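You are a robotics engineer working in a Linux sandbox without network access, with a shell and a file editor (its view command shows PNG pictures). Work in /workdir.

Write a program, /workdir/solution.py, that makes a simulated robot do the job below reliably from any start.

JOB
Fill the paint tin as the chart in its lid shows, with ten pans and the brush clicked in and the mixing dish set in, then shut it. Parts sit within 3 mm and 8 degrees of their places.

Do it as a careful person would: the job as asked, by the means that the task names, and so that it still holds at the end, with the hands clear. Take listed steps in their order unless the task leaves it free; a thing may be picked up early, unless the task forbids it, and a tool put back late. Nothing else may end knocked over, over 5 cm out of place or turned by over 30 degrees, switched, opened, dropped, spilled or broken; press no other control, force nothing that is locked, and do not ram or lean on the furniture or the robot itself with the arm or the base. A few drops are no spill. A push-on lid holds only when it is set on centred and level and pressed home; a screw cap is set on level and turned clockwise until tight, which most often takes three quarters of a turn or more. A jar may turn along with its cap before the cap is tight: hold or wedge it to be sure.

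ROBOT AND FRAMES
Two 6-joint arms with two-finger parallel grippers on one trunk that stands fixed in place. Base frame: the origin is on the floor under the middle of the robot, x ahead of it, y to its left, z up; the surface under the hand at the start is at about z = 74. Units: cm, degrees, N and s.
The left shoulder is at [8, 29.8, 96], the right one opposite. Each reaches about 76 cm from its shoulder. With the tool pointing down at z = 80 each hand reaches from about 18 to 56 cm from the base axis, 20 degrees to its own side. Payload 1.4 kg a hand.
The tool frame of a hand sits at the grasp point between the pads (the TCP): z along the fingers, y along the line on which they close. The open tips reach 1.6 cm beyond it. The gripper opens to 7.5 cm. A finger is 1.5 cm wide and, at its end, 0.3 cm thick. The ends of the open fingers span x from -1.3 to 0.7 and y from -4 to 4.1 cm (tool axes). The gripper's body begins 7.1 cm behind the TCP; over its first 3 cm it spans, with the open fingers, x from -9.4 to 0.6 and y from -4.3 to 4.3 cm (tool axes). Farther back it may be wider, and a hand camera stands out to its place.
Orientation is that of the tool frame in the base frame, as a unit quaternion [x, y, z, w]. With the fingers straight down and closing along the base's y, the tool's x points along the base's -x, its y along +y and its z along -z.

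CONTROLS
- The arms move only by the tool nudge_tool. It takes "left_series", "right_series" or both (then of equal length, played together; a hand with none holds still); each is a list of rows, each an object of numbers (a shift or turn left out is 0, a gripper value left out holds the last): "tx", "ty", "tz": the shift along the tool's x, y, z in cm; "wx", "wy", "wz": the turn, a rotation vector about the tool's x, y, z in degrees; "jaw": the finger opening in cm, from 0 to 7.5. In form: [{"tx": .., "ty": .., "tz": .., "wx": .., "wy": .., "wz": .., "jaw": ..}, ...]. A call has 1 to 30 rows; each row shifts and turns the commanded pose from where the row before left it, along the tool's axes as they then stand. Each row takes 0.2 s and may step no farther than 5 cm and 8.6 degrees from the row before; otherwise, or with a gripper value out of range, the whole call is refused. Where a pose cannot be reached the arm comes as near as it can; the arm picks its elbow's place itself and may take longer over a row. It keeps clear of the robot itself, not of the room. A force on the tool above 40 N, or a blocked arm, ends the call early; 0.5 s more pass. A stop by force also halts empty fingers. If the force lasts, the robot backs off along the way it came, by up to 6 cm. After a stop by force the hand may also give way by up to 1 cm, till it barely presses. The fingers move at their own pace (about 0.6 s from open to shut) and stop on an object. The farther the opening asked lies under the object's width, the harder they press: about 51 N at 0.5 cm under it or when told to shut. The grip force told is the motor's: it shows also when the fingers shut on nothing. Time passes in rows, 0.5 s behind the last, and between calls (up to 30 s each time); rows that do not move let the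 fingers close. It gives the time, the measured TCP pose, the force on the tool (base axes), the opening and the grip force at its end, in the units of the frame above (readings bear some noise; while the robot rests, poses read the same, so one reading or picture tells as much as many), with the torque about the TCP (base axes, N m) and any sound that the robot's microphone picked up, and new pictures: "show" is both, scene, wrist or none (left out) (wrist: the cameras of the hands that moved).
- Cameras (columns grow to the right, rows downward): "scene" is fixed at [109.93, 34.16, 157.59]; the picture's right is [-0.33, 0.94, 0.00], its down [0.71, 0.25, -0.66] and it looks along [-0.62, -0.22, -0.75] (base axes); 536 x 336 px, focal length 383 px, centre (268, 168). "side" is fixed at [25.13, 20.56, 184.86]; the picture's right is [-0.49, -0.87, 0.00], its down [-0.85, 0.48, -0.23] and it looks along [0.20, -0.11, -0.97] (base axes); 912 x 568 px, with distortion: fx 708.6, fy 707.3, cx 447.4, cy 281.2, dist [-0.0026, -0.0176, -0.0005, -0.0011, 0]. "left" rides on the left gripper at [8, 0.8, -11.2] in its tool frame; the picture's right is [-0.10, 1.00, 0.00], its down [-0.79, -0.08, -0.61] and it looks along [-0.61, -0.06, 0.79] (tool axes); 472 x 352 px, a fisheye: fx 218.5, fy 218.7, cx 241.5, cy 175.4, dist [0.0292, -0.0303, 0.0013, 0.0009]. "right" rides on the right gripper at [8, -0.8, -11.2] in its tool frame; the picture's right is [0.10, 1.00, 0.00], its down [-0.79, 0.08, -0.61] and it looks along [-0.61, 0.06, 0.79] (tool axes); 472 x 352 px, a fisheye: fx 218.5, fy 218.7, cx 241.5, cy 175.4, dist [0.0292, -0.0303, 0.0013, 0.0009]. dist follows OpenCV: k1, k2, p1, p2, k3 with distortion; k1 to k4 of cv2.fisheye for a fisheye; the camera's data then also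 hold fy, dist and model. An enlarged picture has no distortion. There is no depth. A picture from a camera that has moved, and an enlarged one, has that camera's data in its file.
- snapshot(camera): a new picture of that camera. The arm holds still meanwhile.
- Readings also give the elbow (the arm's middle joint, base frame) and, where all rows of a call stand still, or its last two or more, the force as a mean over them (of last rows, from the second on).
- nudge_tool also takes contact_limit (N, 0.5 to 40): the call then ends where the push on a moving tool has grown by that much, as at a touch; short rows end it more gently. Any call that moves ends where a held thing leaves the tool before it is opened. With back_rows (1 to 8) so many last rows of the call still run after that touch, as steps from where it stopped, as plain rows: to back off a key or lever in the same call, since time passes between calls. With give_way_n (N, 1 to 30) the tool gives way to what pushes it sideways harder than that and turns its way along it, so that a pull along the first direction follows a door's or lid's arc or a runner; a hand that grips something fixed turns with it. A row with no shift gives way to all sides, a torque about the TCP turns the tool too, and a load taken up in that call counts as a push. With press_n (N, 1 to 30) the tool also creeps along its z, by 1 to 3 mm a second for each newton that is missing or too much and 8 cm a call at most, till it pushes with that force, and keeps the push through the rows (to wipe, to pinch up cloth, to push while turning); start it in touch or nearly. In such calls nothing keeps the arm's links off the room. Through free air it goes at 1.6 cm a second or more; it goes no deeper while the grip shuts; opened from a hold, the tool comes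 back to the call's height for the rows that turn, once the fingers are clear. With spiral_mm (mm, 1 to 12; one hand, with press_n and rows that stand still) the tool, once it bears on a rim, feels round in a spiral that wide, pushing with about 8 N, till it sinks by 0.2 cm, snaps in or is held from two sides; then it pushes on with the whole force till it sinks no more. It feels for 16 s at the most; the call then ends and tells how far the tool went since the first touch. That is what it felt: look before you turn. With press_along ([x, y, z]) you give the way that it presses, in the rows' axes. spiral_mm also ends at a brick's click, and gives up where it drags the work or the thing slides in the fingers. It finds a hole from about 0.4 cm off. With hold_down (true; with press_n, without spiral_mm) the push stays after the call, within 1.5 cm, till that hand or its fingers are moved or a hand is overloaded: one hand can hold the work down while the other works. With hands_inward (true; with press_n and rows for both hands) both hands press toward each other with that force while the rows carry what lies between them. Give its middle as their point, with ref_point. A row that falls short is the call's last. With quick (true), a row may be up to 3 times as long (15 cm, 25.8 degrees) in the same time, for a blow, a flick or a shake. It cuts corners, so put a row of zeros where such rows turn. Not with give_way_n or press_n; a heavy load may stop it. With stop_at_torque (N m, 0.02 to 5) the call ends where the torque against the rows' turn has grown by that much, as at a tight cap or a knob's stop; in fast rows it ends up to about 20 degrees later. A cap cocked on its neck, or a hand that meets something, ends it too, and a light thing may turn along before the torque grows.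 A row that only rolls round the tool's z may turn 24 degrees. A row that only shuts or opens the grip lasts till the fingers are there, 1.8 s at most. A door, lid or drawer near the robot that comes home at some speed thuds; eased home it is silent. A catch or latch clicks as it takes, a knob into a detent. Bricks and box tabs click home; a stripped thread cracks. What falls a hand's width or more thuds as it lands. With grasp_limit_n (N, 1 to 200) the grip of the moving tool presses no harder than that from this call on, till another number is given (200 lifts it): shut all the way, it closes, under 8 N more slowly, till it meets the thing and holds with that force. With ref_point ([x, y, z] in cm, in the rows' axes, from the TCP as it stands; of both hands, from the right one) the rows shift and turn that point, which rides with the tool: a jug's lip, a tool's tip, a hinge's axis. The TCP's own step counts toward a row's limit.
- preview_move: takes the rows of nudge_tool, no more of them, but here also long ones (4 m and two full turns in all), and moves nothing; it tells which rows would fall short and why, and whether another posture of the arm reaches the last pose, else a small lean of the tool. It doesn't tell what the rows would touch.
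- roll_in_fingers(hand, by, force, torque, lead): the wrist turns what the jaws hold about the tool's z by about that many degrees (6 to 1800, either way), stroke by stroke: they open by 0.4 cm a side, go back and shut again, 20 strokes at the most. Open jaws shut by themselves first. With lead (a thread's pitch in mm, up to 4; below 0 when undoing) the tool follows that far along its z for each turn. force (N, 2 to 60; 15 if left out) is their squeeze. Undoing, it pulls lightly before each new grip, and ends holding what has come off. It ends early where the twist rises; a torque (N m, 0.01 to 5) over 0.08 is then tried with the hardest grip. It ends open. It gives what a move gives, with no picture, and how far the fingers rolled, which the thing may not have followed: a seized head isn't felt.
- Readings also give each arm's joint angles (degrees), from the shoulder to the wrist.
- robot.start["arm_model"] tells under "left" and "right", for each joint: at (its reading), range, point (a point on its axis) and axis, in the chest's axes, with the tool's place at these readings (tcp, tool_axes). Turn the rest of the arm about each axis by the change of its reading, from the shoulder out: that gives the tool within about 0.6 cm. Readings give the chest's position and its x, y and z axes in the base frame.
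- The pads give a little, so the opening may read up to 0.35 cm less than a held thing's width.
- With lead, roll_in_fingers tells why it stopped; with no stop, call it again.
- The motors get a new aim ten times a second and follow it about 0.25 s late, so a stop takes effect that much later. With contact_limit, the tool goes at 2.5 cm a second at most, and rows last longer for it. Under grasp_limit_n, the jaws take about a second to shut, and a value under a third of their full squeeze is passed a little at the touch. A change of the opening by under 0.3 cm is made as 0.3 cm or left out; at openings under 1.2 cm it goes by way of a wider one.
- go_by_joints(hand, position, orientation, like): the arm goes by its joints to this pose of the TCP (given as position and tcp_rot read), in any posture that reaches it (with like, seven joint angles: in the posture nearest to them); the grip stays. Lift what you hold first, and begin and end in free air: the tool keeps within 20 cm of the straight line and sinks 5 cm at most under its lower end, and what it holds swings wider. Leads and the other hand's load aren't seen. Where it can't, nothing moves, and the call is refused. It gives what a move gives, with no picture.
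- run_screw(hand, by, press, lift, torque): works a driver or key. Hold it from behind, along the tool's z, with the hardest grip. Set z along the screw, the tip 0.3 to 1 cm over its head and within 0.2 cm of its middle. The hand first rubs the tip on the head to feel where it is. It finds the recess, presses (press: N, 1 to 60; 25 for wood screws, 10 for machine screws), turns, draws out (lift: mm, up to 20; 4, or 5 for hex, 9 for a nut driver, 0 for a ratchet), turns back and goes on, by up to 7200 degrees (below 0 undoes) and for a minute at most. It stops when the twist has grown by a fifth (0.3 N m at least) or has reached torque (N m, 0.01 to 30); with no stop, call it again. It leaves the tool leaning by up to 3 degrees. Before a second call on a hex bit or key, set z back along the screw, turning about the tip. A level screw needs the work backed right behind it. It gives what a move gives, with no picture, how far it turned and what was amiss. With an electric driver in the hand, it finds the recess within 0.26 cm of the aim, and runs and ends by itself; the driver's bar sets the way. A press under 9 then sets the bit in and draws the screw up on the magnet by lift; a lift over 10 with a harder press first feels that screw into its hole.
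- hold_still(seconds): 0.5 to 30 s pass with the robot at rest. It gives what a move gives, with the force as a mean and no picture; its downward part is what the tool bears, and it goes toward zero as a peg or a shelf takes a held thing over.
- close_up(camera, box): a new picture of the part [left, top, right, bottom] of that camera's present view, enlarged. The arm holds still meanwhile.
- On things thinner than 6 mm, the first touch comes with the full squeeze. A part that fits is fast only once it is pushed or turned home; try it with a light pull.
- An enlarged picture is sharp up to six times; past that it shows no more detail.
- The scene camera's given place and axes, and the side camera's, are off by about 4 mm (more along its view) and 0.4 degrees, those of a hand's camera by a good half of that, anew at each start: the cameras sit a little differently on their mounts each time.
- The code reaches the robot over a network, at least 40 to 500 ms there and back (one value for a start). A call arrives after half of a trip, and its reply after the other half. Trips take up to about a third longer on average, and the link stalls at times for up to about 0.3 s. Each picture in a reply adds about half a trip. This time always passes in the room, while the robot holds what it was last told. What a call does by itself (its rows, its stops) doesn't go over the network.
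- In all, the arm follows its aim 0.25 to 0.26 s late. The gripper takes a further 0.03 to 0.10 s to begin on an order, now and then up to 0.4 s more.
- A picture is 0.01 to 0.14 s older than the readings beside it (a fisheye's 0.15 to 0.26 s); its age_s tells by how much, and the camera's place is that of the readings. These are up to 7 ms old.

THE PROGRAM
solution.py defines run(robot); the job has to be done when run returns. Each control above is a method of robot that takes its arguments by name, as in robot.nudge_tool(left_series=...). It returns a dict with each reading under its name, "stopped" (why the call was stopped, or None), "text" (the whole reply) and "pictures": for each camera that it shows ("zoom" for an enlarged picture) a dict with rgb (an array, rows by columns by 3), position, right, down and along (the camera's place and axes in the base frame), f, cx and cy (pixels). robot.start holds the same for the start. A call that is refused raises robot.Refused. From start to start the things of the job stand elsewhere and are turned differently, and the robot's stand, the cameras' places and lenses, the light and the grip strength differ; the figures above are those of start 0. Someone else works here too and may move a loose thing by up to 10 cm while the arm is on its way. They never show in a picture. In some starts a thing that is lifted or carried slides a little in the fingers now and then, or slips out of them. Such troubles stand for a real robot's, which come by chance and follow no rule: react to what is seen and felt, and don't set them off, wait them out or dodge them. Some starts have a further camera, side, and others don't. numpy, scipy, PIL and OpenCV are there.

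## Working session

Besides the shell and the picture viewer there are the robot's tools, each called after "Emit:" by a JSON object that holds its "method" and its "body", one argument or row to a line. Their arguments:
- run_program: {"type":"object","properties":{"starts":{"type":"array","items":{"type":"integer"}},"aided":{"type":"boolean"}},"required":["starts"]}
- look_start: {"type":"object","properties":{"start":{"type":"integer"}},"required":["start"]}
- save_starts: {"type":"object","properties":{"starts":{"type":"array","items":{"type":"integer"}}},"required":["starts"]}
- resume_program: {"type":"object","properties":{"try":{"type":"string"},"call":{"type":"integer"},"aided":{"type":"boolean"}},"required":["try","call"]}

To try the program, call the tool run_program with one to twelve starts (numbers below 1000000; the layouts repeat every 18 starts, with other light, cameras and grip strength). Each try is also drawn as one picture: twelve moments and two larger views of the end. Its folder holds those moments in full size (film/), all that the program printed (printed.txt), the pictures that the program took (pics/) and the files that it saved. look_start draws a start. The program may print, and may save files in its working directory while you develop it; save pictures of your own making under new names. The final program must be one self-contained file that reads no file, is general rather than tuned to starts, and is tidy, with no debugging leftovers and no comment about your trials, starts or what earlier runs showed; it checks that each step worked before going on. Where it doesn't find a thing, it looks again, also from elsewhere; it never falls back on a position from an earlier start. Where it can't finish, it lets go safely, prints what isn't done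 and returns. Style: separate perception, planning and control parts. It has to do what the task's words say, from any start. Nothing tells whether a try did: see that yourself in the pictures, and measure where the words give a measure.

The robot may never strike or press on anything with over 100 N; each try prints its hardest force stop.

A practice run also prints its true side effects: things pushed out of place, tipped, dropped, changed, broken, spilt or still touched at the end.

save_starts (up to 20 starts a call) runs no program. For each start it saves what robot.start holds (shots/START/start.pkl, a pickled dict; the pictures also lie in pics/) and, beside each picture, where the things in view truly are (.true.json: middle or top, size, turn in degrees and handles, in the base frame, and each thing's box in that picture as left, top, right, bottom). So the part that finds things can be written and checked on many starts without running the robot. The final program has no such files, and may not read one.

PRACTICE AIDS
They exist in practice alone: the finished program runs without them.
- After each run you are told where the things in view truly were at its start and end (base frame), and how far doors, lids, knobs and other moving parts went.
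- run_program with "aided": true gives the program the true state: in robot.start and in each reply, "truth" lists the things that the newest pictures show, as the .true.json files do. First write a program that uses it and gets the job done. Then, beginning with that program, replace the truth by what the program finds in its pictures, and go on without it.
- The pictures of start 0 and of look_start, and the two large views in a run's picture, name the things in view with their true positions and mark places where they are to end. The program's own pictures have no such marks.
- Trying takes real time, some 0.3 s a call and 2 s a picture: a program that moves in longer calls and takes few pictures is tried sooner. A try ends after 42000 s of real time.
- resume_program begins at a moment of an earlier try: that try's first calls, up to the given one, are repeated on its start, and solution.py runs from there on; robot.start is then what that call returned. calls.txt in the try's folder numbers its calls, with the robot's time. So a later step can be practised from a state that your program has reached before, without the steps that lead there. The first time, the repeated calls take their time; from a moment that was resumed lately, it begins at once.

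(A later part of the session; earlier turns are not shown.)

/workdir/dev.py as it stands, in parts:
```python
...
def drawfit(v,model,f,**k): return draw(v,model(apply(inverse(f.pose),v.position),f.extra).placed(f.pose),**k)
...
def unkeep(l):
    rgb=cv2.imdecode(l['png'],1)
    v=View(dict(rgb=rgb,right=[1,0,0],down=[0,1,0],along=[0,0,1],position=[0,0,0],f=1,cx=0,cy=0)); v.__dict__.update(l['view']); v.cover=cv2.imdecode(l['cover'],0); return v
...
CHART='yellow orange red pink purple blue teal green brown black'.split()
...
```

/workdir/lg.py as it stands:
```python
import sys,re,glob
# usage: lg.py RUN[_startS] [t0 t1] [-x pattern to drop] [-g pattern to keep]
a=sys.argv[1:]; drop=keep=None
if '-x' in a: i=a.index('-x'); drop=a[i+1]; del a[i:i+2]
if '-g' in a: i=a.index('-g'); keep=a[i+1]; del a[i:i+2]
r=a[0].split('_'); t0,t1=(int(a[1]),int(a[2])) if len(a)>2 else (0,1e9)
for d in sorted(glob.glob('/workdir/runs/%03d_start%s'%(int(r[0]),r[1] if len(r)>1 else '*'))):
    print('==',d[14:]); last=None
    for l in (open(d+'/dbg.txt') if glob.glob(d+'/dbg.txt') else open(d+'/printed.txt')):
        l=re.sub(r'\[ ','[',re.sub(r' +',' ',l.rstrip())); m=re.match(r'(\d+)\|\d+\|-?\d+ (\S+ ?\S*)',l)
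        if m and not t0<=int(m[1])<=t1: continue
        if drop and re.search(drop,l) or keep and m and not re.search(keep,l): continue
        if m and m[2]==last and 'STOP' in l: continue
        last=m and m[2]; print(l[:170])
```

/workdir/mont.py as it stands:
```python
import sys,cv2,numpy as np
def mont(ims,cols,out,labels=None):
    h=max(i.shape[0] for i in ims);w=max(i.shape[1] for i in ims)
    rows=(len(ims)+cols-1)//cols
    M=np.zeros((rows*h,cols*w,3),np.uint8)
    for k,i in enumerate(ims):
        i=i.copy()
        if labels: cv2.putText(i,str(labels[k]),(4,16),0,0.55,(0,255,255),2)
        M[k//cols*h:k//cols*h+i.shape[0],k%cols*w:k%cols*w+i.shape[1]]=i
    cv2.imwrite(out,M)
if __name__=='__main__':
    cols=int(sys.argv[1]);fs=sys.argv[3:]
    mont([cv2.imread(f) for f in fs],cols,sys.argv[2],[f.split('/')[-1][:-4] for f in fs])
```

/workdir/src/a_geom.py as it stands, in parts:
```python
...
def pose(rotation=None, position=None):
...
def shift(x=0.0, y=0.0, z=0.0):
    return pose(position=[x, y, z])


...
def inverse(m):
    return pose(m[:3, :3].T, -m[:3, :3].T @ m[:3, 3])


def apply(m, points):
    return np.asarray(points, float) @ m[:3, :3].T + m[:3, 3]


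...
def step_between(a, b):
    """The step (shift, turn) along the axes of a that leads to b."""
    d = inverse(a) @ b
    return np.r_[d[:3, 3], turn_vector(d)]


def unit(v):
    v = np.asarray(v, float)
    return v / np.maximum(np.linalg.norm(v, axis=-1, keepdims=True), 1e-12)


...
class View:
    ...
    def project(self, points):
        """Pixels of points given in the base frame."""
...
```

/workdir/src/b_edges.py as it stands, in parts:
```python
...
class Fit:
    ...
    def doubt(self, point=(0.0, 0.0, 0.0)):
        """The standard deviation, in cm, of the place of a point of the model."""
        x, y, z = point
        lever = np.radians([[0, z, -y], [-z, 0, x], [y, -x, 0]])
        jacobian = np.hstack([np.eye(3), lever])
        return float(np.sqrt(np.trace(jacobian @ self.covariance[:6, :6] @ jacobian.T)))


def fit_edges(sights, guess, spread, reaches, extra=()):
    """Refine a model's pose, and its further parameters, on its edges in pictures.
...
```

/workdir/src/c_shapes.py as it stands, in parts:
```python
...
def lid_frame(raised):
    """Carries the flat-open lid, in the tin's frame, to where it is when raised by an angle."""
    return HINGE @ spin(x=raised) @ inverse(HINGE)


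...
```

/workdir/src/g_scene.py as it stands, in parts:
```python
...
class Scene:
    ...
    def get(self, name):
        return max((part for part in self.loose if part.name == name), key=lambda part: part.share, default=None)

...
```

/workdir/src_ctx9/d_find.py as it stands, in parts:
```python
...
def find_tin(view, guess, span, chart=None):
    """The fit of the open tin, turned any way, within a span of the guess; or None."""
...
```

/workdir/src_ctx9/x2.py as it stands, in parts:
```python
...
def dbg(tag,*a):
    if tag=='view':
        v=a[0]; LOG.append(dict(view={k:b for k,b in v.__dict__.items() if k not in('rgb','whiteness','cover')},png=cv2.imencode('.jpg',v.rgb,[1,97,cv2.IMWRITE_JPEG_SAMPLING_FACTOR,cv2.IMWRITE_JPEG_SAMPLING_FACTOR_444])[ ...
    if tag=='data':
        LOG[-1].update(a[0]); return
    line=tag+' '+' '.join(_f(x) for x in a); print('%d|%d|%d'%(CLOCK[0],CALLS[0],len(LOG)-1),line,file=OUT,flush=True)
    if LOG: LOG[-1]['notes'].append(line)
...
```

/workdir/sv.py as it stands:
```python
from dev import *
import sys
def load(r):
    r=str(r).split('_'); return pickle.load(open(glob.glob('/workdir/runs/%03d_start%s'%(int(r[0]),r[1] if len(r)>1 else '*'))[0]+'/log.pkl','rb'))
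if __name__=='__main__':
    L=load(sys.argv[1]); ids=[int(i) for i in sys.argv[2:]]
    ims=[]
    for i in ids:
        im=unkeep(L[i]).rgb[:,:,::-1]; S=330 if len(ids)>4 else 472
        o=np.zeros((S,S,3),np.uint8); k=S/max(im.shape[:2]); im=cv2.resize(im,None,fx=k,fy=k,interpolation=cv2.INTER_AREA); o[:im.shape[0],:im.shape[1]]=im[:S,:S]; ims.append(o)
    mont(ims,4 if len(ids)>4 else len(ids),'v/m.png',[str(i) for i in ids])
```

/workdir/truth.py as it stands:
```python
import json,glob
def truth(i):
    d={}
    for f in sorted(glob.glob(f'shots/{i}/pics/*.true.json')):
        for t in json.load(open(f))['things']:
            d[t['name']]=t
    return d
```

```bash
cd /workdir && cat src/q_parts.py
```

```text
# =============================================================================
# Control: taking a part, seating it, putting it down
# =============================================================================

# Heights over the seat at which a pan meets the ribs, the brush meets its clips, and the brush rests in them.
ON_RIBS, AT_CLIPS, IN_CLIPS = 0.35, 0.3, 0.05
BRUSH_OVER_REST = 0.47


def best_hand(hands, scene, part):
    return min(hands, key=lambda hand: plan_grasp(hand.kin, scene, within_reach(hand.kin, scene, part))[0])


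def hover_over(hand, scene, part):
    """Look at a part from above its best grasp. Gives the part, the grasp and whether it is direct; or None."""
    cost, grasp, _ = plan_grasp(hand.kin, scene, within_reach(hand.kin, scene, part))
    for _ in range(4):
        scene.forget(part)
        if not np.isfinite(cost):
            break
        planned = within_reach(hand.kin, scene, part).pose @ grasp.tool
        if not hand.go(shift(z=HOVER) @ planned, scene.fence, jaw=grasp.opening):
            scene.failures.append(planned)
        view = hand.zoom(part.position, 4.0 + part.half[1])
        seen = [other for other in find_parts(view, part.position) if other.apart(part.position) < 9.0]
        same = [other for other in seen if other.name == part.name
                or (part.name == "blank" or other.name == "blank" and not part.upright)
                and other.apart(part.position) < 2.5]
        found = min(same, key=lambda other: other.apart(part.position), default=None) or refit_lying(view, part)
        dbg('hover', part.name, [(p.name, p.share) for p in seen], found and step_between(part.pose, found.pose))
        scene.absorb(seen)
        if found is None or not same and part.half is PAN_HALF and paint_name(view, found.pose) != part.name:
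            scene.failures.append(planned)
            break
        part = found
        scene.forget(part)
        scene.loose.append(part)
        if scene.on_tin(part.position, 4.0):
            see_tin(hand, scene)
        cost, grasp, onward = plan_grasp(hand.kin, scene, within_reach(hand.kin, scene, part), near=hand.tool)
        dbg('plan', cost, grasp.tilt, grasp.lean, grasp.width, onward)
        gap = step_between(hand.tool, shift(z=HOVER) @ part.pose @ grasp.tool)
        if np.isfinite(hand.kin.strain(part.pose @ grasp.tool)) and length(gap[:3]) < 4.0 and length(gap[3:]) < 16.0:
            return part, grasp, onward
    return None


def approach(hand, part, grasp):
    """Bring the open fingers round a part. Gives the part as last seen; None if they do not get there."""
    hand.land(shift(z=1.2) @ part.pose @ grasp.tool, 1.5, jaw=grasp.opening)
    for looks in range(5):
        part = refit_lying(hand.zoom(part.position, 1.8 + part.half[1]), part)
        dbg('take', part and (part.share, grasp.miss(part, hand.tool), step_between(part.pose @ grasp.tool, hand.tool)))
        if part is None or grasp.miss(part, hand.tool) < 1.1 + 0.25 * looks:
            return part
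        if looks > 1 and grasp.miss(part, hand.tool) > 3.5:
            break
        for landings in range(7):
            if not hand.land(part.pose @ grasp.tool, 1.8) or grasp.miss(part, hand.tool) < 0.8 + 0.1 * landings:
                break
    return None


def close_on_brush(hand, grasp):
    """Shut the fingers by steps while they bear on the brush's rest, so that a leaning hand sinks as they close.

    Gives the height of the brush's axis, as this touch tells it.
    """
    for jaw in (grasp.width + 0.6, grasp.width + 0.3):
        hand.grip(jaw)
        hand.feel_down(1.0)
        dbg('closing', hand.jaw, hand.tool[:3, 3])
    hand.grip(0.0, grasp_limit_n=5)
    dbg('closing', hand.jaw, hand.tool[:3, 3])
    return apply(hand.tool, finger_points(grasp.width, (0.0,)))[:, 2].min() + BRUSH_OVER_REST


def approach_brush(hand, part, grasp):
    """Lower the fingers astride the brush onto what it lies on, and close them lightly. Gives the brush, or None."""
    def zoom():
        return hand.zoom(part.position, 1.5 + part.half[1])

    def miss():
        return grasp.miss(part, hand.sunk_to(part.pose @ grasp.tool))

    def height():
        return (hand.tool - part.pose @ grasp.tool)[2, 3]

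    for looks in range(6):
        for _ in range(4 if looks else 1):
            if not hand.aim(part.pose @ grasp.tool, 1.3 if looks else 2.0, jaw=grasp.opening):
                return None
            if miss() < 0.5 + 0.1 * looks:
                break
        part = refit_lying(zoom(), part)
        dbg('aim', part and (part.share, miss(), part.position))
        if part is None:
            return None
        if looks and miss() < 0.7 + 0.1 * looks:
            hand.sink(height())
            hand.feel_down(2.0)
            view = zoom()
            part = refit_lying(view, part)
            dbg('astride', part and (part.share, (hand.tool - part.pose @ grasp.tool)[:3, 3], miss(), hand.force))
            if part is None:
                return None
            if height() < 0.4 and miss() < 2.0:
                rise = np.clip(close_on_brush(hand, grasp) - part.position[2], -0.7, 0.5)
                dbg('rise', rise)
                return refit_brush_at_height(view, part.slid(view.position, rise)) or part
            hand.relax()
            hand.sink(-1.5)
    return None


def lifts_tin(hand, scene, held):
    """Pull lightly at a part that is held in the tin. If the tin comes along, it is set back."""
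    def height():
        see_tin(hand, scene, held)
        return np.array([hand.tool[2, 3], apply(inverse(scene.tin), hand.tool[:3, 3])[2]])

    before = height()
    hand.sink(-1.6)
    risen, freed = height() - before
    dbg('pull', risen, freed)
    if risen < 0.7 or freed > 0.25 * risen:
        return False
    hand.feel_down(6.0)
    return True


def take(hand, scene, part, grasp):
    """Close the fingers on a part and lift it. Gives the part in the tool's frame, or None."""
    part, held = (approach_brush if part.name == "brush" else approach)(hand, part, grasp), None
    if part is not None:
        tool = hand.tool
        hand.grip(0.0, grasp_limit_n=FULL_GRIP)
        held = in_fingers(part, hand.tool if part.name == "brush" else tool)
        dbg('gripped', hand.jaw, hand.squeeze)
        if not grasp.width - 0.45 < hand.jaw < grasp.opening - 0.4:
            held = None
        elif scene.on_tin(part.position, 0.0) and lifts_tin(hand, scene, held):
            held = None
            if scene.in_seat(part):
                scene.seat(part.name)
        if held is None:
            hand.grip(grasp.opening)
    hand.sink(-1.0)
    hand.rise(HOVER - 1.0)
    return held


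def see_held(hand, held, anew=False):
    """The held part as it now sits in the fingers; None if it is not to be made out."""
    view = hand.zoom(apply(hand.tool, held.position), 1.2 + held.half[1])
    part = refit_held(view, held.at(hand.tool @ held.pose), anew)
    dbg('held', part and (part.share, step_between(hand.tool @ held.pose, part.pose)))
    return part and part.at(inverse(hand.tool) @ part.pose)


def seat_error(scene, seat, held, tool):
    """How far a held part is from its seat, along the tin's axes; the worse of its two ends."""
    ends = np.array([[0, 1, 0], [0, -1, 0]]) * min(held.half[1], 2.0)
    errors = apply(inverse(scene.tin) @ tool @ held.pose, ends) - apply(seat, ends)
    if held.name == "brush":
        errors *= [0.9, 0.7, 1.0]
    return np.abs(errors[:, :2]).max(), errors[:, 2].mean()


def line_up(hand, scene, seat, held, anew):
    """Hover so that lowering the shoulder alone brings the held part onto its seat.

    Gives the part as it was last seen in the fingers, and whether it is lined up.
    """
    entry = shift(z=AT_CLIPS if held.name == "brush" else ON_RIBS) @ seat

    def miss():
        return seat_error(scene, entry, held, hand.sunk_to(scene.tin @ entry @ inverse(held.pose)))[0]

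    for landings in range(22):
        if not hand.aim(scene.tin @ entry @ inverse(held.pose), 1.2 if landings else 1.6) or hand.clicked:
            break
        allowed = 0.05 + 0.004 * landings
        dbg('line up', miss())
        if landings % 7 == 0 or miss() < allowed:
            held = see_held(hand, held, anew and landings == 0) if hand.holding else None
            if held is None or not see_tin(hand, scene, held):
                break
            if miss() < allowed + 0.015:
                return held, True
    return held, False


def press_home(hand, scene, point, most):
    """Push into the tin ever harder, until a click is heard."""
    for force in range(6, most + 1, 5):
        if hand.clicked or not hand.press(-scene.tin[:3, 2], apply(hand.tool, point), force - np.array([3, 1, 0, 0])):
            break
        dbg('press', force, hand.force, hand.clicked)


def hover_over_seat(hand, scene, held):
    """Bring a held part over its seat, wherever the tin has got to. Gives the seat, or None."""
    for moves in range(4):
        cost, seat = plan_seat(hand.kin, scene, held.name, inverse(held.pose))
        above = shift(z=HOVER - 1.0) @ scene.tin @ seat @ inverse(held.pose)
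        gap = step_between(hand.tool, above)
        if not np.isfinite(cost) or not hand.holding:
            break
        if moves and length(gap[:3]) < 3.5 and length(gap[3:]) < 16.0:
            return seat
        hand.go(above, scene.fence)
        if not see_tin(hand, scene, held):
            hand.go(look_out(hand, scene.tin[:3, 3]), scene.fence)
            if not see_tin(hand, scene, held):
                break
    return None


def sink_to_seat(hand, scene, seat, held, allowed):
    """Lower a lined-up part. Gives the part in the fingers, and whether it seems to have found its way in."""
    hand.sink(seat_error(scene, seat, held, hand.tool)[1] + (0.7 if held.name == "brush" else 0.3))
    see_tin(hand, scene, held)
    aside, height = seat_error(scene, seat, held, hand.tool)
    if held.name == "brush" and height < 0.48:
        dbg('on clips', aside, height)
        resting = held.at(hand.tool @ held.pose).slid((hand.tool @ hand.mount)[:3, 3], IN_CLIPS - height)
        held = held.at(inverse(hand.tool) @ resting.pose)
        aside, height = seat_error(scene, seat, held, hand.tool)
    dbg('sunk', aside, height, hand.force, hand.clicked)
    return held, aside < allowed and height < 0.3 or aside < 0.1


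def seat_part(hand, scene, held):
    """Bring a held part into its seat and let go. Gives whether it clicked; None if it is not in."""
    seat = hover_over_seat(hand, scene, held)
    hand.clicked = False
    for attempt in range(7):
        if seat is None:
            break
        held, lined_up = line_up(hand, scene, seat, held, attempt % 3 == 2)
        if held is None:
            break
        held, entered = sink_to_seat(hand, scene, seat, held, 0.16 + 0.03 * attempt) if lined_up else (held, False)
        if entered:
            press_home(hand, scene, held.position, 6 if held.name == "dish" else 26)
        elif not hand.clicked:
            hand.relax()
            hand.clicked = lifts_tin(hand, scene, held)
        if entered or hand.clicked:
            hand.let_go(0.45 if held.name == "brush" else 0.6)
            return hand.clicked
        if not lined_up:
            seat = hover_over_seat(hand, scene, held) if attempt < 2 else None
    return None


def is_seated(hand, scene, name):
    """Whether a part is seen in its seat."""
    seat = scene.tin @ scene.seats[name]
    part = Part(name, seat @ shift(z=0.08))
    part = refit_seated(hand.zoom(part.position, 1.8 + part.half[1]), part)
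    error = None if part is None else step_between(seat, part.pose)
    dbg('seated', name, part and (part.share, error))
    return part is not None and np.abs(error[:2]).max() < 0.45 and abs(error[5]) < 7.0


def poke(hands, scene, point, see, tolerance):
    """Press on a point of the tin with the shut fingertips. see(hand) measures the tin anew.

    Gives whether a click was heard.
    """
    index, poses = plan_poke([hand.kin for hand in hands], scene, [[point + UP * HOVER, point]])
    hand = hands[index]
    hand.go(scene.tin @ poses[0], scene.fence, jaw=0.0)
    hand.clicked = False
    see(hand)
    for landings in range(10):
        if not hand.aim(scene.tin @ poses[1], 0.9) or not see(hand):
            break
        miss = length((inverse(scene.tin) @ hand.sunk_to(scene.tin @ poses[1]) - poses[1])[:2, 3])
        dbg('poke', miss)
        if miss < tolerance:
            hand.feel_down(2.5)
            press_home(hand, scene, [0, 0, TIP_Z], 41)
            hand.relax()
            break
    hand.rise(HOVER)
    return hand.clicked


def click_in(hands, scene, name):
    """Press from above on a part that lies in its seat, until it clicks. Gives whether it did."""
    part = Part(name, scene.seats[name])
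    for offset in (-0.9, -2.4, 0.6) if name == "brush" else (0.0, 0.0):
        point = apply(part.pose, [0, offset, 0]) + UP * (part.half[2] + 0.15)
        if poke(hands, scene, point, lambda hand: see_tin(hand, scene), 0.2 if name == "brush" else 0.3):
            return True
    return False


def settle(hands, hand, scene, name, clicked):
    """See to a part that was let go in its seat: it counts as seated, or else as loose where it lies."""
    seen = see_tin(hand, scene) and is_seated(hand, scene, name)
    place = scene.tin @ shift(z=ON_RIBS) @ scene.seats[name]
    if name == "dish":
        home = seen or not search_near(hand, scene, name, place[:3, 3]) or scene.in_seat(scene.get(name))
    else:
        home = clicked or seen and click_in(hands, scene, name)
    dbg('DONE', name, seen, home)
    if home:
        scene.seat(name)
    elif scene.get(name) is None:
        scene.lost_at[name] = place[:3, 3]
        scene.loose.append(Part(name, scene.tin @ shift(z=ON_RIBS) @ scene.seats[name]))


def set_down(hand, scene, held, holds):
    """Put a held part down on a bare place from where it can be taken better."""
    seen = []
    for lie, hold in plan_set_downs(hand.kin, [hand.kin, hand.partner.kin], scene, held.name, holds):
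        beside = [shift(z=HOVER) @ lie @ hold @ shift(-1.5, side * held.half[1]) for side in (-1.2, 1.2)]
        hand.go(min(beside, key=hand.kin.strain), scene.fence)
        view = hand.look()
        cover_solid(view, apply(hand.tool, held.corners), 0.4)
        seen.append((clutter(view, held.at(lie)), lie, hold))
        dbg('clutter', seen[-1][0], lie[:3, 3])
        if seen[-1][0] < 0.3 or not hand.holding:
            break
    _, lie, hold = min(seen, key=lambda option: option[0])
    hand.go(shift(z=HOVER) @ lie @ hold, scene.fence)
    if not hand.holding:
        return
    hand.land(shift(z=-3.0) @ hand.command, 1.2)
    hand.feel_down(5.0)
    place = hand.tool @ inverse(hold)
    dbg('set down', place[:3, 3], hand.force)
    hand.let_go(1.6)
    scene.loose.append(held.at(place))


def place_part(hands, scene, part, name):
    """One attempt to bring the part that is wanted, or one that may be it, to its seat or nearer to it."""
    hand = best_hand(hands, scene, part)
    plan = hover_over(hand, scene, part)
    if plan is None:
        search_near(hand, scene, part.name, part.position)
        return
    part, grasp, direct = plan
    if part.name not in (name, "blank"):
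        return
    held = take(hand, scene, part, grasp)
    if held is None:
        scene.failures.append(part.pose @ grasp.tool)
        return
    scene.forget(part)
    scene.searches[part.name] = 0
    if part.name == "brush" and scene.rest is None:
        scene.rest = part.position
    clicked = seat_part(hand, scene, held) if direct else None
    if clicked is not None:
        settle(hands, hand, scene, part.name, clicked)
        return
    scene.misses[hand.kin, part.name] += direct
    if hand.holding:
        hand.rise(2.0)
        set_down(hand, scene, held, [inverse(held.pose)] if part.upright else righting_holds(grasp))
    if scene.get(part.name) is None:
        scene.lost_at[part.name] = hand.tool[:3, 3]
        search_near(hand, scene, part.name, hand.tool[:3, 3])
```

```bash
cd /workdir && cat > t73.py <<'EOF'
import glob,re,numpy as np
for d in sorted(glob.glob('runs/03[129]_*')+glob.glob('runs/04[059]*')):
    try: L=open(d+'/dbg.txt').read().splitlines()
    except: continue
    a=[];b=[];ph=a
    for l in L:
        if 'FILLED' in l: ph=b
        m=re.search(r'see tin .*\[\s*([-\d.]+)\s*\]\)',l)
        if m: ph.append(float(m[1]))
    f=lambda v: np.round(np.percentile(v,[0,5,25,50,75,95,100]),1) if v else None
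    print(d[5:],len(a),f(a),len(b),f(b))
EOF
python3 t73.py
```

```text
032_start1 161 [-0.5  0.1  0.4  0.5  0.7  0.8  0.9] 89 [-0.2  0.4  0.4  0.6  0.8  0.8  0.9]
032_start3 96 [-0.3 -0.1  0.2  0.4  0.7  1.1  1.2] 5 [-2.1 -2.1 -2.  -2.  -1.2 -0.9 -0.8]
032_start4 140 [-0.4 -0.   0.1  0.3  0.4  2.1  4.3] 5 [0.7 1.1 2.7 3.6 3.9 3.9 3.9]
032_start5 80 [-0.2 -0.1  0.1  0.2  0.4  0.7  1.5] 22 [-0.4 -0.4 -0.1  0.5  1.2  2.4  3.6]
039_start1 79 [-0.9 -0.2  0.3  0.5  0.6  0.8  1.2] 10 [0.4 0.6 0.8 1.4 3.1 3.3 3.4]
039_start8 119 [-2.4 -0.4  0.   0.9  7.3  7.4  7.4] 23 [-7.  -6.  -2.8 -2.5 -0.1  0.3  1. ]
040_start10 98 [-0.5 -0.3  0.1  0.5  0.7  2.1  3. ] 11 [-0.2 -0.1  0.1  0.4  2.7  3.4  3.9]
040_start11 91 [-0.6 -0.2  0.2  0.4  0.5  0.7  1.3] 23 [-3.7 -3.7 -1.8  0.   2.6  5.1  6.5]
040_start6 77 [-0.9 -0.5 -0.1  0.2  0.3  0.6  1. ] 5 [-1.1 -1.  -0.6  0.2  0.3  0.7  0.8]
040_start7 255 [-4.7 -2.3  0.1  1.4  2.9  3.8  4. ] 39 [-6.5 -4.6 -2.1 -0.9  0.1  2.   2.5]
040_start9 264 [-2.8 -1.4 -0.1  0.4  0.6  1.4  2. ] 28 [-12.8  -8.3  -0.    0.2   0.7   3.5   3.7]
045_start12 1174 [-0.5 -0.1  0.2  0.2  0.4  0.6  2.4] 939 [-7.2  0.1  0.2  0.2  0.4  0.6  1. ]
045_start7 193 [-1.3 -0.2  0.3  0.4  0.9  3.2  3.8] 10 [-1.2 -0.7  0.5  1.5  3.1  3.4  3.4]
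049_start12 72 [-1.9 -0.3  0.1  0.5  0.9  2.1  2.9] 17 [-11.2 -11.2  -5.3  -5.1  -3.8  -0.6  -0.4]
049_start13 113 [-0.8 -0.3  0.2  0.7  2.8  4.4  4.9] 69 [-7.5 -4.4 -1.7  0.1  0.6  3.6  4. ]
```

```bash
cd /workdir && python3 lg.py 49_13 -g 'see tin|PART|sunk|DONE|pull|on clips' | cut -c1-130 | sed -n '60,170p'
```

```text
480|338|111 see tin (0.96 279 [-0.02 0.07 -0.01 -0.03 -0.11 -0.02] [0.6])
483|341|113 see tin (0.97 276 [0.03 -0.02 0.01 0.05 -0.03 -0.05] [0.52])
485|343|114 see tin (0.96 245 [-0.05 0.12 -0.03 -0.19 -0.23 -0.16] [0.67])
485|343|114 sunk 0.07 0.18 [-5.1 3.5 2.8] False
497|352|115 see tin (0.97 278 [-0.07 -0.25 0.17 -0.21 0.02 -0.19] [0.67])
497|353|116 DONE purple True True
497|353|116 PART teal 0 teal [68.5 4.26 77.39]
535|377|120 PART teal 1 teal [56.87 24.08 75.84]
568|395|124 see tin (0.98 307 [-0.62 0.36 -0.27 0.45 0.32 0.21] [0.63])
571|398|126 see tin (0.97 275 [0.15 0.2 -0.15 0.83 0.07 0.43] [0.03])
576|402|128 see tin (0.97 279 [0.01 -0.02 0.1 -0.55 -0.01 -0.07] [0.48])
579|404|129 see tin (0.97 287 [-0.03 0.06 -0.07 1.2 -0.29 -0.13] [-0.82])
579|404|129 sunk 0.05 0.25 [-3.1 1.9 2.3] False
590|413|130 see tin (0.98 314 [-0.1 -0.13 0.21 -0.6 -0.09 -0.46] [-0.29])
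590|414|131 DONE teal True True
590|414|131 PART green 0 green [57.4 42.13 76.2 ]
618|430|135 see tin (0.99 338 [0.21 -0.29 -0.07 -0.25 -0.07 -0.04] [-0.21])
621|433|137 see tin (0.98 314 [0. 0.24 -0.25 0.77 0.08 0.24] [-0.55])
626|437|139 see tin (0.98 313 [0.04 0.05 0.03 0.03 -0.09 -0.03] [-0.45])
628|439|140 see tin (1.00 319 [-0.05 0.12 -0.02 -0.14 -0.15 -0.14] [-0.37])
628|439|140 sunk 0.08 0.18 [-4.3 2.1 2.7] False
640|448|141 see tin (0.98 333 [0.04 -0.14 0.22 0.12 -0.02 -0.21] [-0.49])
640|449|142 DONE green True True
640|449|142 PART blue 0 blue [44.94 -13.52 75.7 ]
667|464|146 see tin (1.00 305 [1.29 0.3 -0.03 3.44 -1.07 -0.83] [0.41])
688|478|147 PART blue 1 blue [51.33 -5.63 75.3 ]
716|494|151 see tin (0.96 274 [-1.31 -0.16 0.11 -3.19 1.16 1.04] [-0.15])
719|497|153 see tin (0.96 227 [-0.12 0.27 -0.13 0.49 0.5 0.34] [-0.31])
736|506|155 see tin (0.96 228 [0.04 0. 0.01 0.07 -0.01 0. ] [-0.32])
739|508|156 see tin (0.96 233 [-0.08 0.12 0. -0.25 -0.16 -0.16] [-0.12])
739|508|156 sunk 0.04 0.15 [-5.1 3.3 2.1] False
750|517|157 see tin (0.92 244 [0.1 -0.12 0.2 0.09 -0.12 -0. ] [-0.19])
750|518|158 DONE blue True True
750|518|158 PART brown 0 brown [68.58 -15.85 76.51]
811|549|164 see tin (1.00 314 [1.17 -0.62 -0.22 2.62 -1.55 -1.34] [-0.02])
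832|562|165 PART brown 1 brown [51.2 -6.03 75.19]
867|581|169 see tin (0.98 318 [-0.93 -0.03 0.32 -7.12 0.7 1.2 ] [4.05])
870|584|171 see tin (0.97 301 [-0.18 0.21 -0.02 0.15 0.96 0.71] [4.29])
883|591|173 see tin (0.96 302 [-0. 0.07 -0.03 0.22 0.01 0. ] [4.32])
888|595|175 see tin (0.96 303 [-0.01 0.01 -0.01 0.03 -0. -0.01] [4.27])
890|597|176 see tin (0.97 303 [-0.12 0.16 -0.03 -0.12 -0.14 -0.15] [4.54])
890|597|176 sunk 0.28 0.69 [-6.6 2.4 4.9] False
892|599|177 see tin (0.97 302 [-0.03 -0.05 0.1 0.15 0.07 -0.02] [4.23])
894|601|178 see tin (0.96 301 [-0.01 -0.11 0.1 -0.09 0.07 -0. ] [4.18])
894|601|178 pull 0.99 0.84
896|604|180 see tin (0.96 301 [0.16 -0.01 -0.17 0.2 0.02 0.17] [4.11])
904|609|182 see tin (0.96 300 [0.01 -0. -0.01 0.29 -0.07 -0.03] [3.85])
907|611|183 see tin (0.97 303 [-0.07 0.15 -0.03 -0.53 -0.09 -0.07] [4.49])
907|611|183 sunk 0.26 0.70 [-5.3 2.7 4.5] False
908|613|184 see tin (0.97 303 [-0.04 -0.07 0.13 -0.21 0.09 0. ] [4.6])
910|615|185 see tin (0.96 303 [-0.08 -0.07 0.14 0.03 0.06 -0.06] [4.43])
910|615|185 pull 1.00 0.83
913|618|187 see tin (0.97 308 [0.17 -0.03 -0.19 0.14 0.04 0.2 ] [4.43])
918|622|189 see tin (0.96 301 [-0.01 0.01 -0.04 0.26 -0.03 -0.01] [4.12])
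926|627|191 see tin (0.96 301 [0.03 0. 0.04 -0.3 0.02 0.02] [4.47])
928|629|192 see tin (0.97 301 [-0.11 0.15 -0.06 0.2 -0.12 -0.18] [4.35])
928|629|192 sunk 0.23 0.70 [-6.3 2.8 4.3] False
930|631|193 see tin (0.97 302 [-0.05 -0.02 0.09 -0.2 0.05 -0.01] [4.47])
932|633|194 see tin (0.96 300 [-0.02 -0.14 0.08 0.76 0.06 0.01] [3.51])
932|633|194 pull 0.76 0.69
934|636|196 see tin (0.96 300 [0.17 -0. -0.11 -0.6 -0.05 0.16] [4.26])
950|644|198 see tin (0.96 302 [-0. 0. -0.03 0.09 0.05 -0.03] [4.23])
952|646|199 see tin (0.98 304 [-0.11 0.17 0.04 -0.64 -0.09 -0.16] [4.93])
952|646|199 sunk 0.15 -0.00 [-3.7 1.6 2.2] False
965|656|200 see tin (0.97 318 [0.06 -0.17 0.08 0.67 -0.16 -0.21] [4.11])
965|657|201 DONE brown False False
965|657|201 PART brown 2 brown [63.06 -11.32 80.98]
983|666|203 see tin (1.00 150 [0.99 0.79 -0.12 6.79 -0.95 -1.32] [2.32])
992|677|212 see tin (1.00 289 [0.24 -0.29 -0.08 0.06 0.35 -0.1 ] [0.3])
998|685|218 see tin None
1012|698|227 see tin (1.00 366 [0.08 -2.14 0.54 -4.5 0.38 1. ] [0.19])
1016|704|231 see tin (1.00 350 [-0.49 0.01 -0.4 0.11 0.29 0.5 ] [0.09])
1016|710|237 PART brown 3 brown [51.52 8.97 76.73]
1024|714|239 see tin (0.97 361 [-0.54 1.13 -0.08 -1.51 -0.59 -0.64] [1.85])
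1046|727|243 see tin (0.98 316 [-0.08 0.47 0.09 -0.18 0.04 -0.03] [1.96])
1048|729|244 see tin (0.97 316 [-0.09 -0.18 0.21 -0.52 0.1 0.09] [2.29])
1048|729|244 pull 1.63 1.35
1055|734|245 see tin (0.98 336 [-0.12 -0.01 0.02 0.07 0.47 0.13] [2.19])
1057|737|247 see tin (0.98 311 [0.09 0.11 -0.14 -0.11 0.38 0.53] [2.71])
1070|744|249 see tin (0.99 311 [-0.02 0.04 0.05 -0.33 0.01 -0.02] [3.14])
1073|747|251 see tin (0.99 309 [0.02 0. -0. 0.15 0.02 0.04] [3.01])
1076|750|253 see tin (0.98 307 [0.01 0.04 0.03 0.03 0.01 0.01] [3.02])
1084|755|255 see tin (0.99 310 [-0. -0.02 -0.02 -0.29 0.04 0.01] [3.28])
1086|757|256 see tin (0.97 307 [-0.05 0.14 0.02 -0.58 -0.15 -0.13] [3.88])
1086|757|256 sunk 0.06 0.02 [-3.5 2.1 1.4] False
1097|766|257 see tin (0.97 325 [-0.04 -0.19 0.08 1.51 -0.22 -0.47] [2.13])
1097|767|258 DONE brown True True
1097|767|258 PART black 0 black [49.43 45.91 76.42]
1131|785|262 see tin (0.99 341 [-0.05 -0.29 -0.19 -0.58 0.16 -0.32] [2.16])
1134|788|264 see tin (0.99 325 [0.11 0.11 0.05 -0.29 0.12 0.43] [2.45])
1141|793|266 see tin (0.98 318 [0.02 0.06 0.01 -0.26 -0. 0.01] [2.73])
1147|797|268 see tin (0.99 324 [-0.01 -0. -0.04 0.02 -0.01 -0.03] [2.78])
1149|799|269 see tin (0.98 303 [-0.02 0.21 0.09 -0.54 -0.1 0.09] [3.16])
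1149|799|269 sunk 0.09 -0.22 [-2.9 0.4 2.9] False
1161|808|270 see tin (0.99 331 [0.01 -0.23 0.05 0.95 -0.25 -0.26] [2.2])
1161|809|271 DONE black True True
1161|809|271 PART dish 0 dish [68.26 31.17 76.34]
1210|847|280 PART dish 1 dish [55.4 38.28 74.95]
1231|863|285 see tin (0.92 206 [0.15 -0.55 -0.45 1.86 -0.84 -0.13] [0.21])
1234|866|287 see tin (0.82 162 [-0.03 0.1 -0.21 0.3 0.29 0.3 ] [0.28])
1245|872|289 see tin (0.87 173 [0.07 0.03 -0.02 0.01 -0.06 -0.04] [0.4])
1247|874|290 see tin (0.90 177 [-0.02 0.15 -0.06 -0.05 -0.28 -0.15] [0.28])
1247|874|290 sunk 0.03 0.06 [-3.4 0.9 2.3] False
1254|880|291 see tin (1.00 229 [0.13 -0.26 0.22 0.11 -0.03 0.01] [-0.18])
1254|881|292 DONE dish True True
1254|881|292 PART brush 0 brush [64.64 41.27 76.36]
1268|888|294 PART brush 1 brush [65.33 41.25 76.74]
1319|920|301 see tin (1.00 348 [-0.41 0.83 0.58 -1.24 1.05 -0.67] [0.65])
1322|923|303 see tin (1.00 320 [0.08 0.12 -0.16 0.21 0.57 0.63] [0.83])
1330|928|305 see tin (1.00 316 [0.05 0.04 0.03 0.1 -0.1 -0.03] [0.74])
1333|930|306 see tin (1.00 315 [-0.07 0.13 -0.04 -0.02 -0.18 -0.19] [0.68])
```

```bash
cd /workdir && cat dev.py && sed -n 110,252p src/c_shapes.py
```

```text
import sys,pickle,json,glob
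for f in sorted(glob.glob('/workdir/src/[a-w]_*.py')): exec(compile(open(f).read(),f,'exec'))
from mont import mont
from truth import truth
np.set_printoptions(precision=3,suppress=True,linewidth=200)
def loadpic(f):
    d=json.load(open(f[:-4]+'.json')); d['rgb']=cv2.imread(f)[:,:,::-1].copy(); return d
def save(name,rgb): cv2.imwrite('/workdir/v/'+name+'.png',np.ascontiguousarray(rgb[:,:,::-1]))
def meas(r,h): return pose(Rotation.from_quat(r[h+'_tcp_rot']).as_matrix(),r[h+'_position'])
def draw(v,edges,S=2,im=None,col=(255,0,0),rad=16):
    if im is None: im=cv2.resize(v.rgb,None,fx=S,fy=S,interpolation=cv2.INTER_CUBIC)
    px=v.project(edges.points); ok=v.shows(px)&~v.covered(px)&(edges.rows[:,9]>0)
    for p in (px[ok]+.5)*S-.5: cv2.circle(im,tuple((p*16).astype(int)),rad,col,-1,cv2.LINE_AA,4)
    return im
def drawfit(v,model,f,**k): return draw(v,model(apply(inverse(f.pose),v.position),f.extra).placed(f.pose),**k)
def plot(series,w=500,h=300,title=''):
    im=np.full((h,w,3),255,np.uint8)
    X=np.concatenate([s[0] for s in series]);Y=np.concatenate([s[1] for s in series])
    x0,x1,y0,y1=X.min(),X.max()+1e-9,Y.min(),Y.max()+1e-9
    f=lambda x,y:np.column_stack([50+(np.asarray(x)-x0)/(x1-x0)*(w-60),h-25-(np.asarray(y)-y0)/(y1-y0)*(h-45)]).astype(int)
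    for t in np.linspace(0,1,5):
        p=f([x0+t*(x1-x0)],[y0+t*(y1-y0)])[0]
        cv2.line(im,(p[0],20),(p[0],h-25),(220,220,220));cv2.line(im,(50,p[1]),(w-10,p[1]),(220,220,220))
        cv2.putText(im,f'{x0+t*(x1-x0):.2f}',(p[0]-20,h-8),0,.4,(0,0,0));cv2.putText(im,f'{y0+t*(y1-y0):.2f}',(2,p[1]+4),0,.4,(0,0,0))
    for s,c in zip(series,[(200,0,0),(0,0,200),(0,150,0),(0,150,200),(150,0,150),(100,100,0)]*3):
        P=f(s[0],s[1]); cv2.polylines(im,[P],False,c,1,cv2.LINE_AA)
        for p in P: cv2.circle(im,tuple(p),2,c,-1)
    cv2.putText(im,title,(55,14),0,.5,(0,0,0))
    return im
MOUNT=np.array([[-0.097, -0.7872, -0.609, 7.9408], [0.9953, -0.0768, -0.0592, 0.7652], [-0.0002, -0.6118, 0.791, -11.153], [0.0, 0.0, 0.0, 1.0]])
_u,_,_vt=np.linalg.svd(MOUNT[:3,:3]);MOUNT[:3,:3]=_u@_vt
def tint(v,im):
    m=cv2.resize(v.cover,im.shape[1::-1],interpolation=cv2.INTER_NEAREST)>0
    im=im.copy(); im[m]=(im[m]*.6+np.array([0,100,0])).astype(np.uint8); return im
def unkeep(l):
    rgb=cv2.imdecode(l['png'],1)
    v=View(dict(rgb=rgb,right=[1,0,0],down=[0,1,0],along=[0,0,1],position=[0,0,0],f=1,cx=0,cy=0)); v.__dict__.update(l['view']); v.cover=cv2.imdecode(l['cover'],0); return v
def runlog(n): return pickle.load(open(glob.glob(f'/workdir/runs/{n:03d}_*')[0]+'/log.pkl','rb'))
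def survey_logs():
    for d in sorted(glob.glob('/workdir/runs/01[12]_*')):
        L=pickle.load(open(d+'/log.pkl','rb')); yield int(d.split('start')[1]),L[:-1],L[-1]['truth']
def dbg(*a): pass
SHORT=lambda n:{'mixing':'dish','pocket':'brush'}.get(n.split()[0],n.split()[0])
CHART='yellow orange red pink purple blue teal green brown black'.split()
def true_scene(T):
    sc=Scene(); t=T['paint tin']; sc.tin=pose(turn([0,0,t['yaw']]),np.array(t['centre'])-[0,0,.6]); sc.chart=CHART
    sc.loose=[Part(SHORT(k),pose(turn([0,0,t['yaw']-90*('pocket' in k)]),t['centre'])) for k,t in T.items() if 'pan' in k or 'dish' in k or 'pocket' in k]
    sc.set_fence(); return sc
    edges = Edges()
    for a, b, out in rectangle_sides([0, 0, PAN_HALF[2]], *PAINT_HALF, 0.2):
        beyond = (eye - a) @ out
        if eye[2] > PAN_HALF[2] and (far_side or beyond > -5.0):
            offset = 0.019 * out if beyond > 0 else 0.004 * out + 0.008 * UP
            edges.add(a + offset, b + offset, out, 18 if out[0] else 12)
    return edges


def pan_outline(eye, extra=()):
    return block_edges(eye, PAN_HALF, 0.034, (0.1, 0.15, 0.02), 10)


def pan_edges(eye, extra=()):
    return pan_outline(eye) + paint_edges(eye) + top_edges(eye, PAN_HALF, 10)


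def near_paint_edges(eye, extra=()):
    return paint_edges(eye, far_side=False)


def far_rim_edges(eye, extra=()):
    """The far rim of a held pan: it lies in the fingers' shade and is darker than what is behind it."""
    edges = Edges()
    out = np.array([-np.sign(eye[0]), 0.0, 0.0])
    middle = out * (PAN_HALF[0] - 0.025) + UP * PAN_HALF[2]
    edges.add(middle - [0, 1.1, 0], middle + [0, 1.1, 0], out, 22)
    return edges


def well_edges():
    """The borders of the dish's three wells."""
    edges = Edges()
    for y, angle in itertools.product((-2.705, 0.0, 2.705), range(0, 360, 15)):
        out, run = turn([0, 0, angle]).T[:2]
        middle = np.array([0.0, y, DISH_HALF[2]]) + 1.136 * out
        edges.add(middle - run, middle + run, out, 1)
    return edges


WELL_EDGES = well_edges()


def dish_edges(eye, extra=()):
    """The border of the dish's top."""
    outline = block_edges(eye, DISH_HALF, 0.03, (0.1, 0.15, 0.15), 8)
    return outline.only(outline.points[:, 2] > 0.4) + top_edges(eye, DISH_HALF + [0.025, 0.025, -0.01], 16)


def brush_edges(eye, profile, count):
    """The outline of a stretch of the brush; profile lists (place along it, radius) pairs."""
    edges = Edges()
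    across = np.cross(ALONG, unit(eye * [1, 0, 1]))
    for (y0, r0), (y1, r1) in zip(profile, profile[1:]):
        for side in (-across, across):
            start, end = ALONG * y0 + r0 * side, ALONG * y1 + r1 * side
            trim = 0.12 * unit(end - start)
            edges.add(start + trim, end - trim, -side, max(2, round(count * (y1 - y0))))
    return edges


def ring_edges(eye, place, radius, inward, nearness=0.96):
    """A stretch of the ring round the brush at a place along it; nearness is 1 on the eye's side."""
    edges = Edges()
    toward = unit(eye * [1, 0, 1])
    middle, run = ALONG * place + nearness * radius * toward, 0.5 * radius * np.cross(ALONG, toward)
    edges.add(middle - run, middle + run, inward * ALONG, 6, 2.0)
    return edges


def handle_edges(eye, extra):
    """The brush's handle; extra holds how much thicker than they are handle and ferrule seem."""
    profile = np.array([(-5.2, 0.28), (-4.7, 0.44), (1.85, 0.44)]) + [0, extra[0]]
    return brush_edges(eye, profile, 5) + ring_edges(eye, -5.2, 0.26, 1, np.interp(eye[1], (-13, -7), (-0.7, 0.96)))


def ferrule_edges(eye, extra):
    profile = np.array([(1.85, 0.44), (3.45, 0.3)]) + [0, extra[1]]
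    return brush_edges(eye, profile, 5)


def ferrule_ends(eye, extra):
    return ring_edges(eye, 1.85, 0.44, 1) + ring_edges(eye, 3.45, 0.3, -1)


def hair_edges(eye, extra):
    return brush_edges(eye, [(4.0, 0.335), (5.1, 0.045)], 7)


def finger_edges(jaw, eye):
    """The outline of the two fingertips in the tool's frame."""
    edges = Edges()
    for side in (-1, 1):
        def outer(up):
            return [0.6, side * (jaw / 2 + 0.271 + 0.178 * up), TIP_Z - up]

        def inner(x, up):
            return [x, side * (jaw / 2 + 0.015 + 0.016 * up), TIP_Z - up]

        edges.add(outer(0.3), outer(1.8), [0, side, 0], 12)
        edges.add([0.6, side * (jaw / 2 + 0.03), 1.467], [0.6, side * (jaw / 2 + 0.1), 1.467], UP, 2, 3)
        if jaw / 2 - side * eye[1] > 0.6:
            edges.add(inner(-1.002, 0.3), inner(-2.943, 3.0), [0, -side, 0], 14)
            edges.add(inner(0.4, 0.0), inner(-0.55, 0.0), [0, -side, 0], 5)
    return edges


def finger_section(side, jaw, up):
    """The corners of a finger's cross-section, so far above its tip, in the tool's frame."""
    thickness = 0.28 + 0.18 * min(up, 2.8) + 0.55 * max(up - 2.8, 0.0)
    return [[x, side * (jaw / 2 + y), TIP_Z - up]
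            for x in (0.62, -0.75 - 0.75 * up) for y in (0.0, thickness)]


def box_corners(half):
    return np.array(list(itertools.product((-1, 1), repeat=3))) * half


def cover_solid(view, corners, margin):
    """Mark in a view the pixels that a convex solid hides, with a margin in cm."""
    pairs = np.array(list(itertools.combinations(corners, 2)))
    points = np.concatenate([pairs[:, 0] * t + pairs[:, 1] * (1 - t) for t in np.linspace(0, 1, 5)])
    hull = cv2.convexHull(np.clip(view.project(points), -4000, 4000).astype(np.int32))
    width = margin * view.scale_at(view.position + 12.0 * view.pose[:3, 2])
    cv2.fillConvexPoly(view.cover, hull, 1)
    cv2.polylines(view.cover, [hull], True, 1, max(1, int(2 * width)))


def cover_box(view, low, high):
    """Mark in a view the pixels that a large box hides, which stands square in the base frame."""
    rays = view.rays(np.stack(np.meshgrid(*(np.linspace(0, n - 1, 80) for n in view.size)), -1))
    reaches = (np.array([low, high])[:, None, None] - view.position) / (rays + 1e-9)
    hit = reaches.max(0).min(-1) > np.maximum(reaches.min(0).max(-1), 0.0)
    view.cover |= cv2.resize(hit.astype(np.uint8), view.cover.shape[::-1])


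def cover_hand(view, tool, jaw, margin):
    """Mark in a hand camera's view what the hand itself hides."""
    for side in (-1, 1):
        for low, high in ((0.0, 2.8), (2.8, 8.7)):
            corners = finger_section(side, jaw, low) + finger_section(side, jaw, high)
            cover_solid(view, apply(tool, corners), margin)
    cover_solid(view, apply(tool @ shift(-4.4, 0, -8.5), box_corners([5.2, 5.6, 1.5])), margin)
```

```bash
cd /workdir && cat > t74.py <<'EOF'
from dev import *
from sv import load
import sys
ims=[];names=[];cache={}
for a in sys.argv[1:]:
    r,i=a.split(':'); L=cache.get(r) or cache.setdefault(r,load(r)); v=unkeep(L[int(i)])
    ahead=v.position+8*unit(v.pose[:3,2]*[1,1,0])
    f=find_tin(v,shift(*(ahead[:2]-[0,5.9]),74.8),16.0,CHART)
    lid=f.pose@lid_frame(f.extra[0]-0.3)
    g=fit_edges([(v,tin_edges)],lid,[2,2,2,6,6,6,1e-3],(0.25,0.2,0.12,0.1),[0.3])
    print(a,'free',round(f.share,3),f.count,f.extra,'rigid',round(g.share,3),g.count,'step',np.round(step_between(f.pose,g.pose),2),'eye',apply(inverse(g.pose),v.position).round(1), 'doubt',round(f.doubt((0,-2.7,1)),3),round(g.doubt((0,-2.7,1)),3))
    im=drawfit(v,tin_edges,f,S=3,col=(255,0,0),rad=20); im=drawfit(v,tin_edges,g,S=3,im=im,col=(0,255,0),rad=20)
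    c=(v.project(apply(g.pose,[0,1,0]))*3).astype(int); x0,y0=np.clip(c-330,0,[im.shape[1]-660,im.shape[0]-660])
    ims.append(im[y0:y0+660,x0:x0+660,::-1].copy()); names.append(a)
mont(ims,2,'v/m.png',names)
EOF
python3 t74.py 49_13:175 49_13:255 49_12:224 49_13:139
```

```text
49_13:175 free 0.966 309 [-2.196] rigid 0.944 301 step [-0.12  0.07  0.12 -2.31  0.17  0.03] eye [12.4 -3.1 10.9] doubt 0.033 0.025
49_13:255 free 0.987 310 [3.025] rigid 0.971 304 step [ 0.04 -0.04 -0.18  2.64 -0.27 -0.14] eye [10.5 -2.9 13.6] doubt 0.038 0.023
49_12:224 free 0.942 244 [-1.754] rigid 0.946 245 step [-0.   -0.01  0.19 -2.06  0.04  0.08] eye [11.6 -8.  13.3] doubt 0.23 0.103
49_13:139 free 0.981 313 [-0.444] rigid 0.969 310 step [-0.    0.01  0.05 -0.71  0.05  0.05] eye [ 8.5 -4.1 13. ] doubt 0.024 0.02
```

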